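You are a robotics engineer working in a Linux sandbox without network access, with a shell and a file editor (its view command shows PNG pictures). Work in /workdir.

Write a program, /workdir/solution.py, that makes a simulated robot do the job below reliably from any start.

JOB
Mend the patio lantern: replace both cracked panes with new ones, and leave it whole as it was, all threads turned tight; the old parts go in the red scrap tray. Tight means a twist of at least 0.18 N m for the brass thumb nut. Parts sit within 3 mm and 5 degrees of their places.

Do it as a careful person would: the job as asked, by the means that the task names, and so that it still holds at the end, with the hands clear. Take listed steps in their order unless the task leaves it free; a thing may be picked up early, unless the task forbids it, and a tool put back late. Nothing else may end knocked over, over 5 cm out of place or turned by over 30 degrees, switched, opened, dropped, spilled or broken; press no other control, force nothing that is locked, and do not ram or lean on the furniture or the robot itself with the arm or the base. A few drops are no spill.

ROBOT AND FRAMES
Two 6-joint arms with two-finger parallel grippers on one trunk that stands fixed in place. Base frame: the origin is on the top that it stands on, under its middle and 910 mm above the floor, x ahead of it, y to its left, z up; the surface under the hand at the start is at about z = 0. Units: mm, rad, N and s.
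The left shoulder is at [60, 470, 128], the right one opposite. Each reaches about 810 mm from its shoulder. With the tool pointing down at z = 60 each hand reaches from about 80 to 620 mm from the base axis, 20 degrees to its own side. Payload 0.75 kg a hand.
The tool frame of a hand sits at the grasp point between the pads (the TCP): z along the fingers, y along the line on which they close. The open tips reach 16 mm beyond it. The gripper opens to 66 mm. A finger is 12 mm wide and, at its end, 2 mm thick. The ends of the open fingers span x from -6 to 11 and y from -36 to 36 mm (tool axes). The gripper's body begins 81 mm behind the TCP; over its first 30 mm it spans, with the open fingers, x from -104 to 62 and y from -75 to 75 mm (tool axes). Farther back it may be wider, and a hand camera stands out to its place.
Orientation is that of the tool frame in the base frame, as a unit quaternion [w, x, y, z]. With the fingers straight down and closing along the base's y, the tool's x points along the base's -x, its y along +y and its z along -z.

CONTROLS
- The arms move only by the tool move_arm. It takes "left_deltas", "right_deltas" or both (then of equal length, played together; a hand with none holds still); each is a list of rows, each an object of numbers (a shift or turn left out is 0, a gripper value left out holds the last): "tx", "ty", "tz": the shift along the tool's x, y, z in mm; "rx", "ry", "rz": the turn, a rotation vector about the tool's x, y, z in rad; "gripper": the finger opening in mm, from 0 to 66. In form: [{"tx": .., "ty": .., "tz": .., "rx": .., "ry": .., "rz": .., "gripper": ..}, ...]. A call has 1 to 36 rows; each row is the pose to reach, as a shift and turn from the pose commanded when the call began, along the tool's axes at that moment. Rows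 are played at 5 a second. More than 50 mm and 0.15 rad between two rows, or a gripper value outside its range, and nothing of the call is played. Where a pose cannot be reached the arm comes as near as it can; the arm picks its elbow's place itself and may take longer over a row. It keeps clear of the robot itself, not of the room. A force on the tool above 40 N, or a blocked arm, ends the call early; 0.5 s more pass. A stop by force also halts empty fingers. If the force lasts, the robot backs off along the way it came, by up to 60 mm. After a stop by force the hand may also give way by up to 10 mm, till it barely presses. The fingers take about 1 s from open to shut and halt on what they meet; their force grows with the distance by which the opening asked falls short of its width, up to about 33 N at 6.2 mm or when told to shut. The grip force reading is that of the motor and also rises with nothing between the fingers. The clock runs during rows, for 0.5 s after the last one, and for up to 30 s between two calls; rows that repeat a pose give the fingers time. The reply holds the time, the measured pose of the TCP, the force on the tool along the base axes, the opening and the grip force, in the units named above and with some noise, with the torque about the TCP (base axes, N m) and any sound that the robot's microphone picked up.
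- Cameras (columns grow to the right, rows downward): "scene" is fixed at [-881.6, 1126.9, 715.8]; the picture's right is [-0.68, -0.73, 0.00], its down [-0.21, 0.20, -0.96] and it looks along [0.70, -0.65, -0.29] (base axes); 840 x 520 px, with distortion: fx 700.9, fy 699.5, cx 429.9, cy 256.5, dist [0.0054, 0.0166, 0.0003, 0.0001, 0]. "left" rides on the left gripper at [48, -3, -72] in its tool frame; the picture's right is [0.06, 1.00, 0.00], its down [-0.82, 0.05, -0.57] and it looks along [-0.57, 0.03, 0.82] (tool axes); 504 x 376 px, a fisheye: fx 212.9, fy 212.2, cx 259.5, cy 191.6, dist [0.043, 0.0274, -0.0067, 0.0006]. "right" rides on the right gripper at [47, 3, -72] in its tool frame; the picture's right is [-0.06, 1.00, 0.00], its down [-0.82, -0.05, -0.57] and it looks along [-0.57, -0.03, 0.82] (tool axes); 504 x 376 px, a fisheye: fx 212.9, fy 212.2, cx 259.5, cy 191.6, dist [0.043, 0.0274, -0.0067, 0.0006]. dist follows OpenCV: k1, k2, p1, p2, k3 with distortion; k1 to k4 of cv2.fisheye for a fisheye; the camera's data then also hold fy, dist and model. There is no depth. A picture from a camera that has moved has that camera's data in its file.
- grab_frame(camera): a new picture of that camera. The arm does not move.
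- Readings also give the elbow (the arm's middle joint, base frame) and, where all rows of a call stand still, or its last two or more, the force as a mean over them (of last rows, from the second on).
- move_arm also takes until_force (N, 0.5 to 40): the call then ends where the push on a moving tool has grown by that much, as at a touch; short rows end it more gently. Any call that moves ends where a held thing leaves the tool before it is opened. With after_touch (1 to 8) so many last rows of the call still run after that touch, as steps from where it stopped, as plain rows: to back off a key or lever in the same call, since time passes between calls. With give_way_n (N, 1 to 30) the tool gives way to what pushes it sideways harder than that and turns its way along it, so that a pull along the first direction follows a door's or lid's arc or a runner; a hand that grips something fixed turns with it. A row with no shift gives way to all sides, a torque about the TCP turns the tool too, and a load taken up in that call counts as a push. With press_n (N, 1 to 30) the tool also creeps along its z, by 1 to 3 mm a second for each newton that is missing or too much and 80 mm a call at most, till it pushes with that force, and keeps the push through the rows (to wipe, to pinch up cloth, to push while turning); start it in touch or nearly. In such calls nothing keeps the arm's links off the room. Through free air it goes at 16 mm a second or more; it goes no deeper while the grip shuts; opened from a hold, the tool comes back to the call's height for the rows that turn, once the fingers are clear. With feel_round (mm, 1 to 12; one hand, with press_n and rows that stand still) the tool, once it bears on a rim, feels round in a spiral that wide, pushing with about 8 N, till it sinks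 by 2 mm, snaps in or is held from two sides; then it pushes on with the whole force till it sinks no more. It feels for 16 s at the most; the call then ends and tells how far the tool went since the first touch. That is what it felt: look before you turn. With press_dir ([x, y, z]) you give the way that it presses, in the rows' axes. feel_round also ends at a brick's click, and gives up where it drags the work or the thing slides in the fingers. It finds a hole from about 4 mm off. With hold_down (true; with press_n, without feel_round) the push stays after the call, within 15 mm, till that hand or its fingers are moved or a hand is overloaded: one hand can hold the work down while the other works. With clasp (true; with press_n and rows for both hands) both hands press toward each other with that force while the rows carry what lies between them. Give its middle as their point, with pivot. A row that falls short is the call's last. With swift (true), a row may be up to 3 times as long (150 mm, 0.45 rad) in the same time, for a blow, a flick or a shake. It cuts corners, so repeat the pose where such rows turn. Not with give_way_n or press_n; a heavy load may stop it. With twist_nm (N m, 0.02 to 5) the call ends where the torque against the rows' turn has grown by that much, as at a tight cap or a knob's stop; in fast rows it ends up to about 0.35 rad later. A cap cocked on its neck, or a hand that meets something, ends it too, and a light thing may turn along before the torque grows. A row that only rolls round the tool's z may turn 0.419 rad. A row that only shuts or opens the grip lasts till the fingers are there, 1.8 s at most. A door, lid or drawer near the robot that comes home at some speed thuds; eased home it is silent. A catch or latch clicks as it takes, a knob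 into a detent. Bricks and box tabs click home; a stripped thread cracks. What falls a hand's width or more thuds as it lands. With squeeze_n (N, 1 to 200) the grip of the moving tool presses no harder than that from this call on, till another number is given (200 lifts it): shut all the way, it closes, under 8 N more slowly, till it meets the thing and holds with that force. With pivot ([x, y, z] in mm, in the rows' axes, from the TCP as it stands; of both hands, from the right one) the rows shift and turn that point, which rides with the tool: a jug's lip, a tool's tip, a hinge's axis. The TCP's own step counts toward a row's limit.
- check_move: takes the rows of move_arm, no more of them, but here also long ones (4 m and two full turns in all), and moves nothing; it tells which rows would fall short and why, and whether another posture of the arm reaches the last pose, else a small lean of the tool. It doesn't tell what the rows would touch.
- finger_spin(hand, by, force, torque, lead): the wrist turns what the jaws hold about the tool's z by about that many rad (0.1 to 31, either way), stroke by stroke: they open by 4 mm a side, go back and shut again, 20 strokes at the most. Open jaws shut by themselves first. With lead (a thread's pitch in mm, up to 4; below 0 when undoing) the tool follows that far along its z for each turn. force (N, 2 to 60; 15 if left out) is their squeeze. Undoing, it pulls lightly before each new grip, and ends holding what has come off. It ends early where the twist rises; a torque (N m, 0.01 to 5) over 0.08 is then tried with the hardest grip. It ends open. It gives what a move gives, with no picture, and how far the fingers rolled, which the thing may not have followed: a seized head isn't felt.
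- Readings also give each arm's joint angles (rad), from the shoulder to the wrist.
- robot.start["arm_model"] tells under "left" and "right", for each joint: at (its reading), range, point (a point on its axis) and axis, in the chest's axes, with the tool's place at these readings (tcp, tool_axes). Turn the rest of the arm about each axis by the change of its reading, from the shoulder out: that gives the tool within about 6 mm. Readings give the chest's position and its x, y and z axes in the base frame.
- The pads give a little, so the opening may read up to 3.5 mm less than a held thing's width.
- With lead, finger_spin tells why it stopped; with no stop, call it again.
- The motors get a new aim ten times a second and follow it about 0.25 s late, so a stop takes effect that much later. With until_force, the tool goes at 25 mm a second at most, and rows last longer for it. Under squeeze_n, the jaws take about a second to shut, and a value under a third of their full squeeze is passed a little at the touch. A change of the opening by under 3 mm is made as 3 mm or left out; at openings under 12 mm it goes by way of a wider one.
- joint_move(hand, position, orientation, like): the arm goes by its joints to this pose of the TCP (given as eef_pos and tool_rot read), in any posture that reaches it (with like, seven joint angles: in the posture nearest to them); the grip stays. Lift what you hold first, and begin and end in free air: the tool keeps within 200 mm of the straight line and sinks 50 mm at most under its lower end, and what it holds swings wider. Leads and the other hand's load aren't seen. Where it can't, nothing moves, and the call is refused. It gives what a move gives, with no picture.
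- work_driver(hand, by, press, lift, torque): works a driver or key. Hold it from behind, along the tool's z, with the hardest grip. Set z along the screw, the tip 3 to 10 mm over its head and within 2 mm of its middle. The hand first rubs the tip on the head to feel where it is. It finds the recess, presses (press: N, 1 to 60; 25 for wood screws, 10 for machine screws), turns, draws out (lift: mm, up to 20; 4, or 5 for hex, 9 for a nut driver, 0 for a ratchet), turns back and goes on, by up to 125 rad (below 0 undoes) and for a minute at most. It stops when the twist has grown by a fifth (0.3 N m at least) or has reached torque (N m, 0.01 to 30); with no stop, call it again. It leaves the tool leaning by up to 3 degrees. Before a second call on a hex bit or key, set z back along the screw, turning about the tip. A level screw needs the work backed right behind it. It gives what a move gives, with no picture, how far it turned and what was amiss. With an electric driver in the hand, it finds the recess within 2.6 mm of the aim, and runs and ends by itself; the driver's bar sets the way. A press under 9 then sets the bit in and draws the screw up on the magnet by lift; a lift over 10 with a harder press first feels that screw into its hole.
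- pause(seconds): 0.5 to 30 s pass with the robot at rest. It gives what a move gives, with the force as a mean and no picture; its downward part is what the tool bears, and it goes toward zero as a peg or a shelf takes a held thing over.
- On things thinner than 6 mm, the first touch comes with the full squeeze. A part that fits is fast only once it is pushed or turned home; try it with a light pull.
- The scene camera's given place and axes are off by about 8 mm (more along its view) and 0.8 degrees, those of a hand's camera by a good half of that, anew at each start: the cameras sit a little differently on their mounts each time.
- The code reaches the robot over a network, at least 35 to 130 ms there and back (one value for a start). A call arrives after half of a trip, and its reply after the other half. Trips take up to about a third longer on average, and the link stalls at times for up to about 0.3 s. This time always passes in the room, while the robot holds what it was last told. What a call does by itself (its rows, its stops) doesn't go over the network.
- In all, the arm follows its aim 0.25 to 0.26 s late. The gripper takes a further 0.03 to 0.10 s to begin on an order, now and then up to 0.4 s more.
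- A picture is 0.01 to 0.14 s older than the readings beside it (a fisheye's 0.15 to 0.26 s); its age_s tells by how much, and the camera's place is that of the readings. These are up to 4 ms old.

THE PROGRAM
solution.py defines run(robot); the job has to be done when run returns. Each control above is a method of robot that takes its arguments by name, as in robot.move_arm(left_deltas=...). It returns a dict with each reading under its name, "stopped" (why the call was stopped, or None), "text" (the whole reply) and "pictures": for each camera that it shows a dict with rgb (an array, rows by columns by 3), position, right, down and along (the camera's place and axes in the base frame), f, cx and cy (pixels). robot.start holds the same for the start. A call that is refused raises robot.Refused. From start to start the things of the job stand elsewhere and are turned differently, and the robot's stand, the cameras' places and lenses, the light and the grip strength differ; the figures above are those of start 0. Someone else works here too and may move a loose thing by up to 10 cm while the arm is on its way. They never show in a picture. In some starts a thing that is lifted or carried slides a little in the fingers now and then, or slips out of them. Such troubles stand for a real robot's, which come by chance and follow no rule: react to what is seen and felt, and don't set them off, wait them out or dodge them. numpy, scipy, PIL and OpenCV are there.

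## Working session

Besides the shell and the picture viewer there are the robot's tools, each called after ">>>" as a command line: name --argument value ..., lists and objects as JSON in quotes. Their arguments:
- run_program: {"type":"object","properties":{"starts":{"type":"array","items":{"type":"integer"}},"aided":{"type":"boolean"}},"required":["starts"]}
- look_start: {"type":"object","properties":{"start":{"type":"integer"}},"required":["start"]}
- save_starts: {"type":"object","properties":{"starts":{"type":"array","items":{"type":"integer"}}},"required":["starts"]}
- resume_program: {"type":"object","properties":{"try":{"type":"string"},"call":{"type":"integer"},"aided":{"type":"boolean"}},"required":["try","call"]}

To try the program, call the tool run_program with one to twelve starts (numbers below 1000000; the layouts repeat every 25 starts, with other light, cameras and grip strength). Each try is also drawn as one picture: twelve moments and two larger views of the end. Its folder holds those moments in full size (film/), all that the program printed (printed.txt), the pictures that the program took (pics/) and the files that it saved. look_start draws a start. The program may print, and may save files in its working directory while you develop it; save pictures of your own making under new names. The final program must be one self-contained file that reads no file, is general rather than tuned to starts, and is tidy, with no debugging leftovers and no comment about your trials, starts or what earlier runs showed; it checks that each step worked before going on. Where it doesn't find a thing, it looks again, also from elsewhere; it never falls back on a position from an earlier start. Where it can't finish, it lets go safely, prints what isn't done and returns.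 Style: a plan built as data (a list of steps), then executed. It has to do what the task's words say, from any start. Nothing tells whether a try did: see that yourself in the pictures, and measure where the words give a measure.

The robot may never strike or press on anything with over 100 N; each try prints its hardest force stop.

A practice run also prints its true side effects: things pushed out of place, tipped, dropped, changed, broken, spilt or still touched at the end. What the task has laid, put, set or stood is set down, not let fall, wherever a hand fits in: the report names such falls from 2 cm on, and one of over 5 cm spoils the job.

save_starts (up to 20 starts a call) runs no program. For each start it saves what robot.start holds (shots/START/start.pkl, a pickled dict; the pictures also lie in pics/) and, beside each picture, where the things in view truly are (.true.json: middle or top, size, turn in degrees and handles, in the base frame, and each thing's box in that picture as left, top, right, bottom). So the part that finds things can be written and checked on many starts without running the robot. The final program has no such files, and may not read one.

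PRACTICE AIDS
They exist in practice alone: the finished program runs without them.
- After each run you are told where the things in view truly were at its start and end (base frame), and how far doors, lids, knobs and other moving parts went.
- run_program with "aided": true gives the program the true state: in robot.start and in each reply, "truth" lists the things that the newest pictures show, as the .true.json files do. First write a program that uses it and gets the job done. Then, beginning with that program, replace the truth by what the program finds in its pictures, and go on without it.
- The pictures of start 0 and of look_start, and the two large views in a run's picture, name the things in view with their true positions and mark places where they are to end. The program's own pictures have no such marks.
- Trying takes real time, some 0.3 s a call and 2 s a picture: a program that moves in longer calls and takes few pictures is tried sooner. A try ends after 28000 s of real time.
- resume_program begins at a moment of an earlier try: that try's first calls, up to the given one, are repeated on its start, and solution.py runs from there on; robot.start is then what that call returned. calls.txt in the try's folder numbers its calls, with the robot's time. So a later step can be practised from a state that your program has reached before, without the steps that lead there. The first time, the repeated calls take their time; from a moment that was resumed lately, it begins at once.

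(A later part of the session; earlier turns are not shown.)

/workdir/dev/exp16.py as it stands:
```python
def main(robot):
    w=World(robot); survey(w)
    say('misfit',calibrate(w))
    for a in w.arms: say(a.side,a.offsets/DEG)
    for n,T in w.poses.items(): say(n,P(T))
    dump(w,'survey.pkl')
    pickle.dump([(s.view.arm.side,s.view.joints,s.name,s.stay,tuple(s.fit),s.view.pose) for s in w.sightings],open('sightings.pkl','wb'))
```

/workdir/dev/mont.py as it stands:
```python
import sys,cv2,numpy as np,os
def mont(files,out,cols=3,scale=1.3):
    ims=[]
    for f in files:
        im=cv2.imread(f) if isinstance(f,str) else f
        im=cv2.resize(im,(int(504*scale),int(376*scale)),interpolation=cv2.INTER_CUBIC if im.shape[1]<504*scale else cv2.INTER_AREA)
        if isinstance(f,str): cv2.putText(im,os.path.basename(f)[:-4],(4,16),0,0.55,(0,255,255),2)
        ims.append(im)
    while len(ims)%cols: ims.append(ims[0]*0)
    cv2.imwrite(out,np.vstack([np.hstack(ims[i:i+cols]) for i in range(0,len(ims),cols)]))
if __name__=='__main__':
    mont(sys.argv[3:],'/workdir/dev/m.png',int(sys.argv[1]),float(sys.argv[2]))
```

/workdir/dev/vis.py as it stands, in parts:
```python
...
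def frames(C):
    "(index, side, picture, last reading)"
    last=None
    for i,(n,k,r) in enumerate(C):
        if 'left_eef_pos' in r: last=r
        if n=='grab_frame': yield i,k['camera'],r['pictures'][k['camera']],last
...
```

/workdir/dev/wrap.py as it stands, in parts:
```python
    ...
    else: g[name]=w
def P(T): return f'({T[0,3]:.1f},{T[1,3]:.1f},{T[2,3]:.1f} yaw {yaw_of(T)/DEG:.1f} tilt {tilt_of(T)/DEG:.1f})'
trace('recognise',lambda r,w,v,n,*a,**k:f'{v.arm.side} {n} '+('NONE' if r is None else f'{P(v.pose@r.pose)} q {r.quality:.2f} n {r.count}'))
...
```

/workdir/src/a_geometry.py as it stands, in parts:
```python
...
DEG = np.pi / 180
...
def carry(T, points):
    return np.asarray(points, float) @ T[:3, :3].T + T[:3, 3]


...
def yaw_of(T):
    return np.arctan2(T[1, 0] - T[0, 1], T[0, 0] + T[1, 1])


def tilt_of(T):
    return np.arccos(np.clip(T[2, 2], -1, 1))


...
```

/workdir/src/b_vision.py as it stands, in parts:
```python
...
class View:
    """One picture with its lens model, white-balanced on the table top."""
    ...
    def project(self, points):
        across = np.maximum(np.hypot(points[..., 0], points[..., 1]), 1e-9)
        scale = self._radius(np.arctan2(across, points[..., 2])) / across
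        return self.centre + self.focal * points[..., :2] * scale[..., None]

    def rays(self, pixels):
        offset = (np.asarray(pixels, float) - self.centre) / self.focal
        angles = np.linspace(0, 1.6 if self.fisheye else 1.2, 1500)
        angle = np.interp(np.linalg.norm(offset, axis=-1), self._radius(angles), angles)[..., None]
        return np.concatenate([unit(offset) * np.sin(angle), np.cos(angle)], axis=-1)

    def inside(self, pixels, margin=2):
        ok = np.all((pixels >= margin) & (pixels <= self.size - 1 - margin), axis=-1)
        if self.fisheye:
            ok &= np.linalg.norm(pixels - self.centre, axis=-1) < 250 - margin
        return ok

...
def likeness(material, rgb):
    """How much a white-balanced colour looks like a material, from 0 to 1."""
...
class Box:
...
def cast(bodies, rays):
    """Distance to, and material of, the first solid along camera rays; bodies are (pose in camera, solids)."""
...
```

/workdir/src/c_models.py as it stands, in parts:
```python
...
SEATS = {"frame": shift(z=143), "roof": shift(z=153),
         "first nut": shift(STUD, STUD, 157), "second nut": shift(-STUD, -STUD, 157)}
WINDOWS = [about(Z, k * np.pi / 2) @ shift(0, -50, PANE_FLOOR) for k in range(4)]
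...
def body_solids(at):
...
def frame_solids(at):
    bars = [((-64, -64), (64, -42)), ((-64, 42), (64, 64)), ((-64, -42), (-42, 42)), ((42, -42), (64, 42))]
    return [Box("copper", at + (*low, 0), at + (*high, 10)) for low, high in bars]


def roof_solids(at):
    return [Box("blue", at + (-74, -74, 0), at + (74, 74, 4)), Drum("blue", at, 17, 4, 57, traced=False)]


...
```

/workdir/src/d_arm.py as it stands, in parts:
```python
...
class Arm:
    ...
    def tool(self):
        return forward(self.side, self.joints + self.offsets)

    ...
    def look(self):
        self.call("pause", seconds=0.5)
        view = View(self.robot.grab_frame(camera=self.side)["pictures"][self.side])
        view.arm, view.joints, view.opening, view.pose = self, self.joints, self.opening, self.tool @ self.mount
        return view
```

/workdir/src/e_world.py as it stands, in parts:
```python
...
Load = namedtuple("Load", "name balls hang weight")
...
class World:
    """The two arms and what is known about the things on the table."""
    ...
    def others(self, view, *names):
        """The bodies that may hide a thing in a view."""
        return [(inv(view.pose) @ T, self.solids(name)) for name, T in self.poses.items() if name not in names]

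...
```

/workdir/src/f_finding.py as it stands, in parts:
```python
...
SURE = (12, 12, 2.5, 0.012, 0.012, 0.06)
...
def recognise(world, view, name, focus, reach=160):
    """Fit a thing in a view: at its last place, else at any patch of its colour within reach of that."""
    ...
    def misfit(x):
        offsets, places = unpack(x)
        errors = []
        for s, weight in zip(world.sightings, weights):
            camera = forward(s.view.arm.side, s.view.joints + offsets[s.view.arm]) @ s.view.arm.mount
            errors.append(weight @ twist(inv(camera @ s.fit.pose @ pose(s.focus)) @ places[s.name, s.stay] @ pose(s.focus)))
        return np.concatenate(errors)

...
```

View /workdir/start0/pics/000_scene.png

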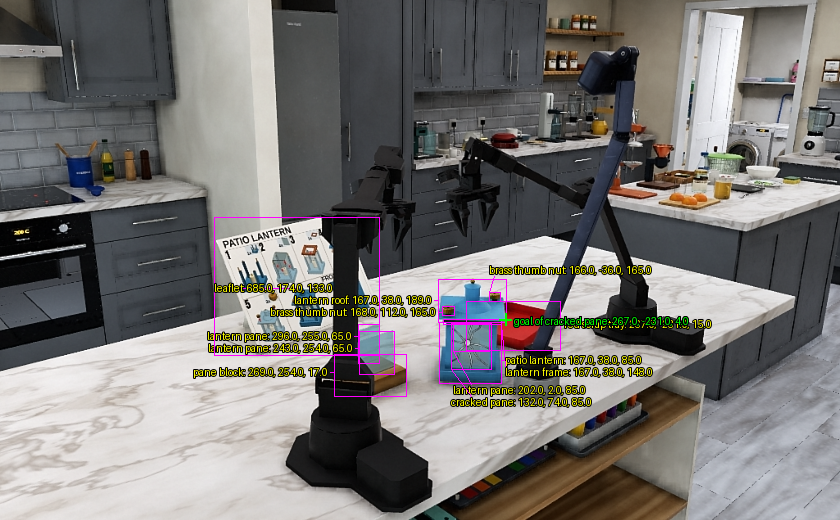

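```bash
cd /workdir && ls runs/022_start3/pics | tr '\n' ' '; cat runs/022_start3/out.txt | cut -c1-160; python3 dev/mont.py 4 0.8 $(ls runs/022_start3/pics/*.png | tail -12)
```

```text
000_left.json 000_left.png 000_right.json 000_right.png 000_scene.json 000_scene.png 004_left.json 004_left.png 010_right.json 010_right.png 013_right.json 013_right.png 017_left.json 017_left.png 020_right.json 020_right.png 024_left.json 024_left.png 028_left.json 028_left.png 032_right.json 032_right.png 036_right.json 036_right.png 040_left.json 040_left.png 044_left.json 044_left.png 054_left.json 054_left.png 064_left.json 064_left.png 073_left.json 073_left.png 081_left.json 081_left.png 088_left.json 088_left.png 093_right.json 093_right.png 097_right.json 097_right.png 104_right.json 104_right.png 111_right.json 111_right.png 115_right.json 115_right.png 118_right.json 118_right.png [32 t49] fit_mount left [ 7.67  4.42 -6.84  0.39  0.41  0.33] 
[32 t49] fit_mount right [-2.69  1.49 -0.87 -0.36  0.05  0.02] 
[32 t49] recognise left lantern (283.8,137.1,-3.6 yaw 59.4 tilt 3.0) q 0.99 n 150 
[32 t49] recognise right lantern (278.1,135.4,2.5 yaw 58.8 tilt 0.8) q 0.91 n 84 
[32 t49] recognise left block (183.8,-114.1,0.7 yaw 63.9 tilt 1.1) q 1.00 n 50 
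[32 t49] recognise right block (183.8,-116.4,0.5 yaw 64.3 tilt 0.8) q 0.98 n 59 
[32 t49] recognise left tray (250.8,395.6,-4.1 yaw 55.5 tilt 0.7) q 0.91 n 116 
[32 t49] recognise right tray NONE 
[32 t49] recognise right tray NONE 
[32 t49] recognise right tray NONE 
[32 t49] recognise right tray NONE 
[32 t49] recognise right tray NONE 
[35 t59] recognise left lantern (288.1,122.4,2.5 yaw 54.9 tilt 2.7) q 0.89 n 220 
[42 t78] recognise left lantern (305.3,127.6,1.6 yaw 56.0 tilt 0.1) q 0.87 n 185 
[49 t97] recognise left lantern (303.5,127.5,-0.1 yaw 55.4 tilt 0.4) q 0.88 n 220 
[56 t116] recognise left lantern (304.1,128.0,0.6 yaw 55.8 tilt 0.2) q 0.85 n 185 
[62 t133] recognise left lantern (303.7,126.4,0.6 yaw 55.6 tilt 0.6) q 0.84 n 152 
[67 t144] recognise left lantern (304.3,126.1,0.5 yaw 55.6 tilt 0.4) q 0.89 n 202 
[67 t144] fit_mount left [ 7.61  4.45 -6.88  0.41  0.45  0.32] 
[71 t158] recognise right lantern (310.8,123.8,-5.7 yaw 55.3 tilt 0.8) q 0.95 n 195 
[74 t167] recognise right lantern (301.4,123.6,0.6 yaw 54.6 tilt 0.7) q 0.92 n 154 
[79 t185] recognise right lantern (298.8,125.0,-0.8 yaw 55.1 tilt 0.3) q 0.94 n 229 
[85 t204] recognise right lantern (298.8,123.8,-0.9 yaw 55.2 tilt 0.3) q 1.00 n 253 
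[88 t211] recognise right lantern (300.5,124.9,0.8 yaw 55.1 tilt 0.5) q 0.88 n 154 
[91 t220] recognise right lantern (300.3,123.1,-0.9 yaw 55.0 tilt 0.3) q 0.95 n 207 
[91 t220] fit_mount right [-2.72  1.47 -0.88 -0.39  0.07  0.01] 
misfit [1.12 1.73 1.42 1.14 3.12 1.82 1.03 2.29 1.37 2.04 2.24 1.47 1.9  1.62 1.61 2.05 1.37]
left [-1.68  0.31 -0.07  2.9  -1.77  3.62]
right [-0.13  0.03 -0.21 -0.49  0.57  3.34]
lantern (299.7,123.7,0.0 yaw 55.0 tilt 0.0)
block (180.5,-112.9,0.0 yaw 62.3 tilt 0.0)
tray (264.0,395.3,0.0 yaw 53.4 tilt 0.0)
```

View /workdir/dev/m.png

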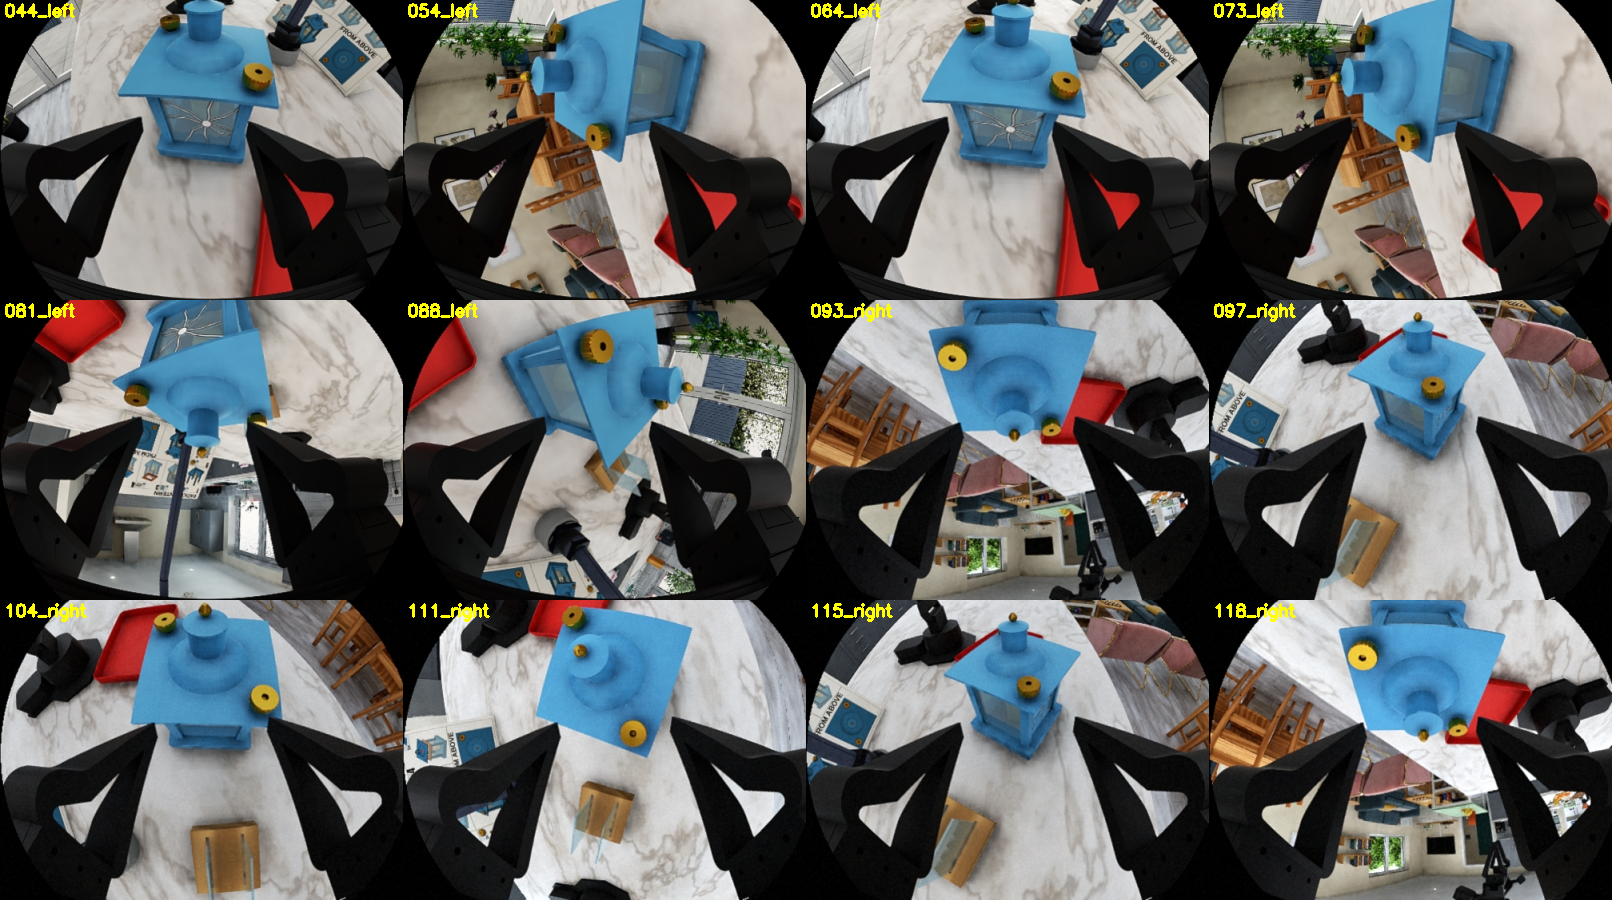

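```bash
cd /workdir && cat > dev/off.py <<'E'
"offline harness: all of src + helpers"
import glob,pickle,sys,time
for f in sorted(glob.glob('/workdir/src/[a-z]_*.py')): exec(compile(open(f).read(),f,'exec'))
np.set_printoptions(precision=2,suppress=True,linewidth=190)
def load(run): return pickle.load(open(glob.glob(f'/workdir/runs/{run}*/log.pkl')[0],'rb'))
def P(T): return f'({T[0,3]:.1f},{T[1,3]:.1f},{T[2,3]:.1f} yaw {yaw_of(T)/DEG:.1f} tilt {tilt_of(T)/DEG:.1f})'
class Fake:
    def __init__(s,start): s.start=start
def undump(world,path):
    d,arms=pickle.load(open(path,'rb'))
    for a,s in zip(world.arms,arms):
        a.__dict__.update(s); a.load=Load(*a.load) if a.load else None
    for k,v in d.items(): setattr(world,k,[a for a in world.arms if a.side==v[1]][0] if isinstance(v,tuple) and v[:1]==('arm',) else v)
def world_of(run,name='survey.pkl',log=None):
    C=load(log or run); w=World(Fake(C[0][2])); undump(w,glob.glob(f'/workdir/runs/{run}*/{name}')[0]); return w,C
def views_of(w,C):
    last=None
    for i,(n,k,r) in enumerate(C):
        if 'left_eef_pos' in r: last=r
        if n=='grab_frame' and k['camera']!='scene':
            a=w.arms[k['camera']=='right']; keep=a.reply; a.reply=last
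            v=View(r['pictures'][k['camera']]); v.arm,v.joints,v.opening,v.pose,v.tool,v.call=a,a.joints,a.opening,a.tool@a.mount,a.tool,i
            a.reply=keep; yield v
def draw(view,outs=(),scale=3,crop=None,extra=(),text=None):
    im=np.clip(view.rgb[...,::-1]*190,0,255).astype(np.uint8)
    im=cv2.resize(im,None,fx=scale,fy=scale,interpolation=cv2.INTER_CUBIC)
    Q=lambda p:tuple(int(v) for v in np.round(((p+0.5)*scale-0.5)*16))
    for o,T in outs:
        e=o.misfit(T)
        for p,r in zip(view.project(carry(T,o.points)),e):
            cv2.circle(im,Q(p),20,(0,255,0) if abs(r)<0.5 else (0,255,255) if abs(r)<1 else (0,0,255),-1,cv2.LINE_AA,4)
    for p in extra: cv2.circle(im,Q(p),20,(255,0,255),-1,cv2.LINE_AA,4)
    if crop: im=im[int(crop[1]*scale):int(crop[3]*scale),int(crop[0]*scale):int(crop[2]*scale)].copy()
    if text: cv2.putText(im,str(text),(4,16),0,0.55,(0,255,255),2)
    return im
def grid(ims,cols,out='/workdir/dev/m.png'):
    ims=list(ims)
    while len(ims)%cols: ims.append(ims[0]*0)
    cv2.imwrite(out,np.vstack([np.hstack(ims[i:i+cols]) for i in range(0,len(ims),cols)]))
E
cat > dev/t20.py <<'E'
exec(open('/workdir/dev/off.py').read())
def crack_marks(world, view, T):
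    panes = [(T @ W, [Box(f"pane {k}", (-40, -1.5, 14), (40, 1.5, 100))]) for k, W in enumerate(WINDOWS)]
    solids = body_solids(np.zeros(3)) + roof_solids(SEATS["roof"][:3, 3]) + frame_solids(SEATS["frame"][:3,3]) + [Box("blue", (-48, -48, 28), (48, 48, 143))]
    pixels = np.stack(np.meshgrid(*map(np.arange, view.size)), axis=-1)
    _, found = cast([(T, solids), *panes, *world.others(view, "lantern")], view.rays(pixels))
    square = np.ones((5, 5), np.uint8)
    hidden = cv2.morphologyEx((likeness("black", view.rgb) > 0.5).astype(np.uint8), cv2.MORPH_OPEN, square)
    light = cv2.GaussianBlur(view.rgb[...,0],(0,0),0.6)
    lines = cv2.morphologyEx(light, cv2.MORPH_TOPHAT, square) / cv2.blur(light,(9,9))
    out=[]
    for k in range(4):
        mask = cv2.erode(((found == f"pane {k}") & (hidden==0) & view.inside(pixels)).astype(np.uint8), square) > 0
        if mask.sum()>50: out.append((k,int(mask.sum()),np.percentile(lines[mask],[50,90,97]).round(2)))
    return out
w,C=world_of('022'); w.doubt=SURE
for v in views_of(w,C):
    f=recognise(w,v,'lantern',Z*150)
    if f: t=time.time(); print(v.call,v.arm.side,crack_marks(w,v,f.pose),round(time.time()-t,2))
E
python3 dev/t20.py
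```

```text
4 left [(2, 106, array([0.  , 0.01, 0.02]))] 0.79
8 right [(3, 1136, array([0.02, 0.05, 0.07]))] 0.76
11 right [(3, 1058, array([0.02, 0.05, 0.07]))] 0.72
14 left [] 0.68
17 right [(3, 935, array([0.01, 0.04, 0.06]))] 0.71
20 left [(2, 565, array([0.  , 0.05, 0.06]))] 0.69
23 left [] 0.68
26 right [(0, 174, array([0.09, 0.29, 0.58])), (3, 467, array([0.02, 0.06, 0.08]))] 0.67
32 left [(1, 554, array([0.05, 0.21, 0.54])), (2, 312, array([0.  , 0.04, 0.07]))] 0.7
35 left [(1, 3206, array([0.01, 0.18, 0.4 ]))] 0.68
42 left [(2, 3530, array([0.  , 0.02, 0.03]))] 0.65
49 left [(1, 2982, array([0.01, 0.19, 0.4 ]))] 0.71
56 left [(2, 3362, array([0.  , 0.02, 0.03]))] 0.69
62 left [(1, 2646, array([0.01, 0.26, 0.52]))] 0.68
67 left [(2, 2382, array([0.  , 0.01, 0.02]))] 0.69
71 right [(3, 426, array([0.03, 0.07, 0.1 ]))] 0.71
74 right [(3, 1154, array([0.02, 0.05, 0.07]))] 0.69
79 right [(3, 373, array([0.03, 0.08, 0.1 ]))] 0.67
85 right [] 0.68
88 right [(3, 1147, array([0.02, 0.06, 0.08]))] 0.7
91 right [(3, 502, array([0.02, 0.06, 0.08]))] 0.67
```

```bash
cd /workdir && for r in 014 015 016 017 018 019 020; do echo "== $r"; ls runs/${r}_start8 | tr '\n' ' '; wc -l runs/${r}_start8/out.txt; done; grep -v truth runs/018_start8/out.txt | cut -c1-170 | sed -n 8,60p
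```

```text
== 014
calls.txt film film.png keep.pkl log.pkl out.txt pics printed.txt solution.py 88 runs/014_start8/out.txt
== 015
calls.txt film film.png keep.pkl log.pkl out.txt pics printed.txt solution.py 90 runs/015_start8/out.txt
== 016
calls.txt film film.png keep.pkl log.pkl out.txt pics printed.txt solution.py 62 runs/016_start8/out.txt
== 017
calls.txt film film.png log.pkl out.txt pics printed.txt solution.py 19 runs/017_start8/out.txt
== 018
calls.txt film film.png keep.pkl log.pkl out.txt pics printed.txt solution.py 83 runs/018_start8/out.txt
== 019
calls.txt film film.png log.pkl out.txt pics printed.txt solution.py 46 runs/019_start8/out.txt
== 020
calls.txt film film.png log.pkl out.txt pics printed.txt solution.py 105 runs/020_start8/out.txt
up 100 t 507.7 p [ 178.74 -103.68  234.7 ] err [ 0.04  0.01 -0.79] [-0.16  0.07  0.04] F [0.3, 1.9, 0.8] [-0.18, -0.02, -0.06] open 1.8 33.2
up 125 t 510.1 p [ 178.72 -103.17  260.  ] err [ 0.02  0.51 -0.49] [-0.17  0.05  0.1 ] F [0.2, 3.2, 1.1] [-0.14, 0.01, -0.01] open 1.8 33.0
  pnp [-0.08 -1.12  0.21] [-0.13 -0.57 -0.03] 182 198 0.53
--- trial 0 0
above A [ 45.74   0.12 152.81] B [-47.13  -0.05 157.65] F [0.6, -0.5, -1.9] [0.09, -0.07, 0.0] 1.8
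145 A [ 45.6    0.15 144.6 ] B [-47.28   0.14 149.46] F [2.8, 7.2, 3.2] [-0.15, 0.07, -0.01] 1.8
140 A [ 45.98   0.32 140.47] B [-46.91   0.4  145.11] F [2.0, 7.7, 3.5] [-0.14, 0.07, 0.01] 1.8
wait A [ 45.88   0.15 140.37] B [-47.01   0.23 145.01] F [1.4, 6.3, 2.7] [-0.13, 0.1, -0.03] 1.8
135 A [ 47.33   0.37 134.43] B [-45.53   0.54 139.53] F [0.4, 1.5, 1.9] [-0.16, 0.07, -0.05] 1.8
125 A [ 47.36   0.1  125.16] B [-45.64   0.17 125.15] F [2.2, 6.9, 2.1] [-0.12, 0.07, 0.03] 1.8
100 A [46.41  0.33 98.64] B [-46.59   0.9   98.68] F [-0.8, -1.1, -1.9] [0.1, -0.09, 0.0] 1.8
out A [ 46.34  -0.1  154.79] B [-46.66   0.14 154.98] F [1.1, 2.0, 1.9] [-0.14, 0.01, 0.01] 1.8
--- trial 1.5 0
above A [ 45.19   1.94 153.48] B [-47.68   1.96 158.45] F [-0.4, 4.0, 1.7] [-0.16, 0.04, -0.01] 1.8
145 A [ 45.31   2.01 144.95] B [-47.56   2.02 149.99] F [2.3, 7.4, 3.1] [-0.13, 0.07, -0.04] 1.8
140 A [ 45.37   2.17 139.75] B [-47.49   2.28 144.8 ] F [1.6, 7.5, 2.8] [-0.14, 0.08, -0.05] 1.8
wait A [ 45.27   2.   139.65] B [-47.59   2.11 144.7 ] F [1.9, 7.5, 4.2] [-0.09, 0.07, -0.02] 1.8
135 A [ 47.54   1.44 135.45] B [-45.34   1.83 140.14] F [-1.8, 0.0, 3.3] [-0.22, 0.15, 0.0] 1.8
125 A [ 47.85   1.09 125.9 ] B [-45.15   1.33 125.46] F [1.7, 8.0, 2.7] [-0.22, 0.06, 0.02] 1.8
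100 A [ 46.12   0.83 100.34] B [-46.88   1.37 100.38] F [-0.1, -1.4, -2.9] [0.03, -0.01, -0.01] 1.8
out A [ 46.74   1.92 155.05] B [-46.26   2.16 155.07] F [1.2, 2.9, 1.2] [-0.14, 0.02, -0.01] 1.8
--- trial -2 1.5
above A [ 45.31  -1.76 153.44] B [-47.53  -4.41 158.2 ] F [-1.3, -1.6, -2.8] [0.08, -0.07, 0.0] 1.8
145 A [ 46.32  -0.97 143.28] B [-46.54  -3.41 147.88] F [2.8, 6.6, 3.2] [-0.16, 0.09, 0.02] 1.8
140 A [ 45.95  -1.71 140.86] B [-46.9   -4.1  145.52] F [2.4, 6.9, 3.0] [-0.13, 0.04, 0.02] 1.8
wait A [ 45.76  -1.83 140.76] B [-47.09  -4.22 145.42] F [2.1, 6.7, 2.7] [-0.11, 0.07, 0.02] 1.8
135 A [ 46.58  -0.82 137.46] B [-46.27  -3.34 142.18] F [-0.2, 0.7, 8.0] [-0.3, 0.3, 0.0] 1.8
yaw jig 2 A [ 48.74  -0.72 136.73] B [-44.12  -2.86 141.23] F [0.1, 0.3, 8.1] [-0.09, 0.38, 0.11] 1.8
yaw jig 3.5 A [ 48.95  -1.08 133.7 ] B [-43.92  -2.76 138.26] F [0.8, 0.2, 1.3] [0.19, 0.03, -0.08] 1.8
125 A [ 49.49  -0.49 127.29] B [-43.49  -1.94 126.39] F [3.7, 9.9, 2.9] [0.12, 0.04, -0.06] 1.8
100 A [ 49.53   0.06 102.46] B [-43.46  -1.1  101.68] F [1.8, 3.7, -2.3] [0.35, -0.21, -0.14] 1.8
out A [ 46.8   -1.88 155.82] B [-46.19  -3.51 155.64] F [1.1, 2.6, 1.3] [-0.15, 0.05, -0.05] 1.8
--- trial 2.5 -2
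above A [ 45.48   2.35 153.47] B [-47.35   5.59 158.11] F [-0.2, -0.6, -0.5] [0.01, -0.05, -0.01] 1.8
145 A [ 45.51   3.63 145.05] B [-47.31   6.85 149.79] F [1.7, 6.9, 2.5] [-0.15, 0.04, 0.01] 1.8
140 A [ 45.76   3.02 139.55] B [-47.06   6.16 144.3 ] F [2.4, 7.3, 3.4] [-0.12, 0.09, -0.01] 1.8
wait A [ 45.7    2.72 139.55] B [-47.12   5.87 144.3 ] F [0.5, 5.6, 2.8] [-0.04, 0.03, -0.01] 1.8
135 A [ 46.31   2.98 135.73] B [-46.49   6.17 140.89] F [0.3, 1.5, 8.0] [-0.3, 0.3, 0.01] 1.8
yaw jig 2 A [ 47.73   2.76 135.2 ] B [-45.07   6.37 140.13] F [0.4, 2.3, 9.4] [-0.36, 0.4, -0.05] 1.8
125 A [ 50.15   3.53 142.09] B [-42.74   7.12 139.27] F [3.5, 6.1, 16.3] [-0.32, 0.42, 0.03] 1.8
100 A [ 65.27  -1.17 124.97] B [-27.33   5.03 118.88] F [9.2, 3.3, 19.7] [0.11, 0.23, -0.06] 1.8
out A [ 45.64   2.02 155.22] B [-47.29   5.69 155.34] F [-0.9, -3.8, -3.4] [0.15, -0.02, 0.07] 1.8
```

```bash
cd /workdir && grep -v '^     ' runs/020_start8/out.txt | cut -c1-110 | awk 'NR%2==0' | tail -32; grep -A1 -E '^(up|frame|place)' runs/017_start8/out.txt | cut -c1-170 | head -24; grep -E 'expected|truth' runs/015_start8/out.txt | grep -A1 expected | cut -c1-100
```

```text
q [ 1.18 -0.25  2.02 -0.06  1.33 -2.66]
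1 0.192 13 -0.06 [ 0.4  -0.07  0.23] 23.1 [-0.7  0.1 -0.2]
3 0.393 11 -0.13 [ 0.4  -0.08  0.23] 23.1 [ 0.1 -0.1  0.3]
5 0.512 13 -0.16 [ 0.4  -0.07  0.22] 23.1 [ 1.6 -0.7  0.5]
7 0.625 20 -0.23 [ 0.41 -0.08  0.21] 23.1 [-0.3 -0.5  0.5]
9 0.662 23 -0.25 [ 0.41 -0.12  0.18] 23.1 [ 0.   0.  -0.1]
11 0.708 17 -0.28 [ 0.42 -0.12  0.17] 23.1 [ 0.3 -0.1 -1. ]
13 0.738 27 -0.3 [ 0.42 -0.12  0.17] 23.1 [0.5 0.4 0.6]
15 0.78 25 -0.29 [ 0.42 -0.22  0.16] 23.1 [0.6 1.  0.2]
17 0.821 24 -0.34 [ 0.42 -0.13  0.26] 23.1 [-0.2  0.4  1.3]
19 0.857 28 -0.4 [ 0.42 -0.23  0.25] 23.4 [0.2 0.8 0.4]
21 0.89 35 -0.34 [ 0.41 -0.21  0.17] 23.4 [1.  1.4 0.8]
23 0.934 31 -0.44 [ 0.42 -0.22  0.16] 23.4 [0.  0.1 0.3]
25 0.966 39 -0.47 [ 0.42 -0.22  0.14] 23.4 [0.1 1.6 0.4]
27 1.002 43 -0.47 [ 0.41 -0.2   0.17] 23.4 [0.  0.2 0.4]
29 1.05 35 -0.44 [ 0.61 -0.3   0.26] 23.4 [ 1.2  0.6 -0.8]
31 1.095 30 -0.37 [ 0.81 -0.34  0.23] 23.8 [ 0.7 -0.7  1. ]
33 1.135 30 -0.47 [ 0.72 -0.38  0.49] 23.8 [ 0.8 -2.5 -0.3]
35 1.175 30 -0.44 [ 1.   -0.56  0.52] 24.1 [ 1.  -2.3 -0.1]
37 1.216 29 -0.44 [ 1.19 -0.76  0.52] 24.1 [ 1.8 -2.4  0.2]
39 1.259 26 -0.39 [ 1.58 -0.97  0.11] 24.1 [-0.1 -3.2  2.4]
41 1.302 22 -0.34 [ 1.78 -1.2   0.07] 24.1 [ 2.7 -1.9  2.2]
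43 1.34 25 -0.41 [ 1.85 -1.57  0.21] 24.5 [ 1.  -3.8  2.2]
45 1.38 25 -0.4 [ 2.04 -1.78  0.2 ] 24.5 [ 0.7 -3.9  3. ]
47 1.516 9 -0.15 [ 1.56 -3.    0.19] 23.8 [-0.1 -7.8  1.8]
49 1.705 19 -0.3 [ 0.18 -4.35 -0.02] 22.8 [-4.1 -9.2  0.9]
51 1.75 15 -0.32 [-1.59 -3.85  0.01] 22.4 [ -4.5 -10.4   1. ]
53 1.783 21 -0.34 [-1.9  -4.03 -0.07] 22.4 [-4.6 -8.5  4.6]
55 1.82 25 -0.38 [-1.9  -4.14 -0.09] 22.8 [ -4.5 -10.5   1.2]
57 1.881 4 -0.16 [-1.73 -4.76  0.  ] 22.0 [ -5.3 -12.4   0.8]
frame t 382.9 p [ 154.92 -173.81  154.29] err [-0.17  0.06  0.29] [-0.29 -0.01 -0.16] F [-1.0, 0.1, 0.5] [-0.01, 0.13, 0.02] open 21.3 33.2
up t 385.7 p [ 154.83 -174.73  155.17] err [-0.25 -0.86 -1.83] [-0.34  0.32 -0.14] F [-0.2, 1.5, 0.4] [-0.17, 0.09, 0.03] open 21.3 33.7
     truth lantern frame [202.0, -151.0, 149.0] -152.0 0
up t 388.9 p [ 154.95 -174.33  158.48] err [-0.13 -0.45 -1.52] [-0.51 -0.13 -0.01] F [0.6, 0.4, -2.6] [-0.11, 0.07, 0.0] open 21.3 33.7
     truth lantern frame [202.0, -150.0, 152.0] -152.0 0
up t 392.3 p [ 154.55 -174.53  163.96] err [-0.53 -0.66 -2.04] [-0.56  0.21 -0.03] F [0.3, 1.7, -2.4] [-0.15, 0.08, -0.01] open 21.3 32.9
     truth lantern frame [202.0, -150.0, 157.0] -152.0 0
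up t 396.4 p [ 154.74 -174.7   176.41] err [-0.35 -0.82 -2.59] [-0.36  0.12  0.  ] F [0.4, 0.0, -2.0] [-0.14, 0.09, -0.01] open 21.3 33.4
     truth lantern frame [202.0, -151.0, 170.0] -152.0 0
up t 401.1 p [ 154.88 -174.34  201.49] err [-0.2  -0.47 -2.51] [-0.41  0.07 -0.02] F [-0.6, 0.9, -2.1] [-0.15, 0.11, 0.02] open 21.3 32.8
     truth lantern frame [202.0, -150.0, 195.0] -152.0 0
place -20 t 411.6 p [ 353.05 -134.97   19.18] err [-0.57 -0.38 -1.82] [-0.36  0.33 -0.16] F [1.8, 1.4, 0.6] [-0.16, 0.19, 0.01] open 21.3 33.1
     truth lantern frame [399.0, -105.0, 13.0] -152.0 0
place -24 t 412.7 p [ 352.85 -134.74   16.42] err [-0.76 -0.15 -0.58] [0.02 0.06 0.31] F [2.6, 3.1, 0.2] [-0.2, 0.12, 0.01] open 21.3 33.2
     truth lantern frame [398.0, -105.0, 11.0] -152.0 0
place -26 t 413.8 p [ 353.82 -134.23   14.87] err [ 0.2   0.36 -0.13] [ 0.12 -0.17 -0.22] F [-2.0, -1.3, 2.5] [-0.22, 0.26, -0.02] open 21.3 33.1
     truth lantern frame [400.0, -105.0, 9.0] -152.0 0
place -28 t 414.8 p [ 353.92 -134.16   14.75] err [0.31 0.43 1.75] [ 0.06 -0.27 -0.12] F [0.8, 0.2, 8.7] [-0.34, 0.28, -0.02] open 21.3 33.0
     truth lantern frame [400.0, -104.0, 9.0] -152.0 0
```

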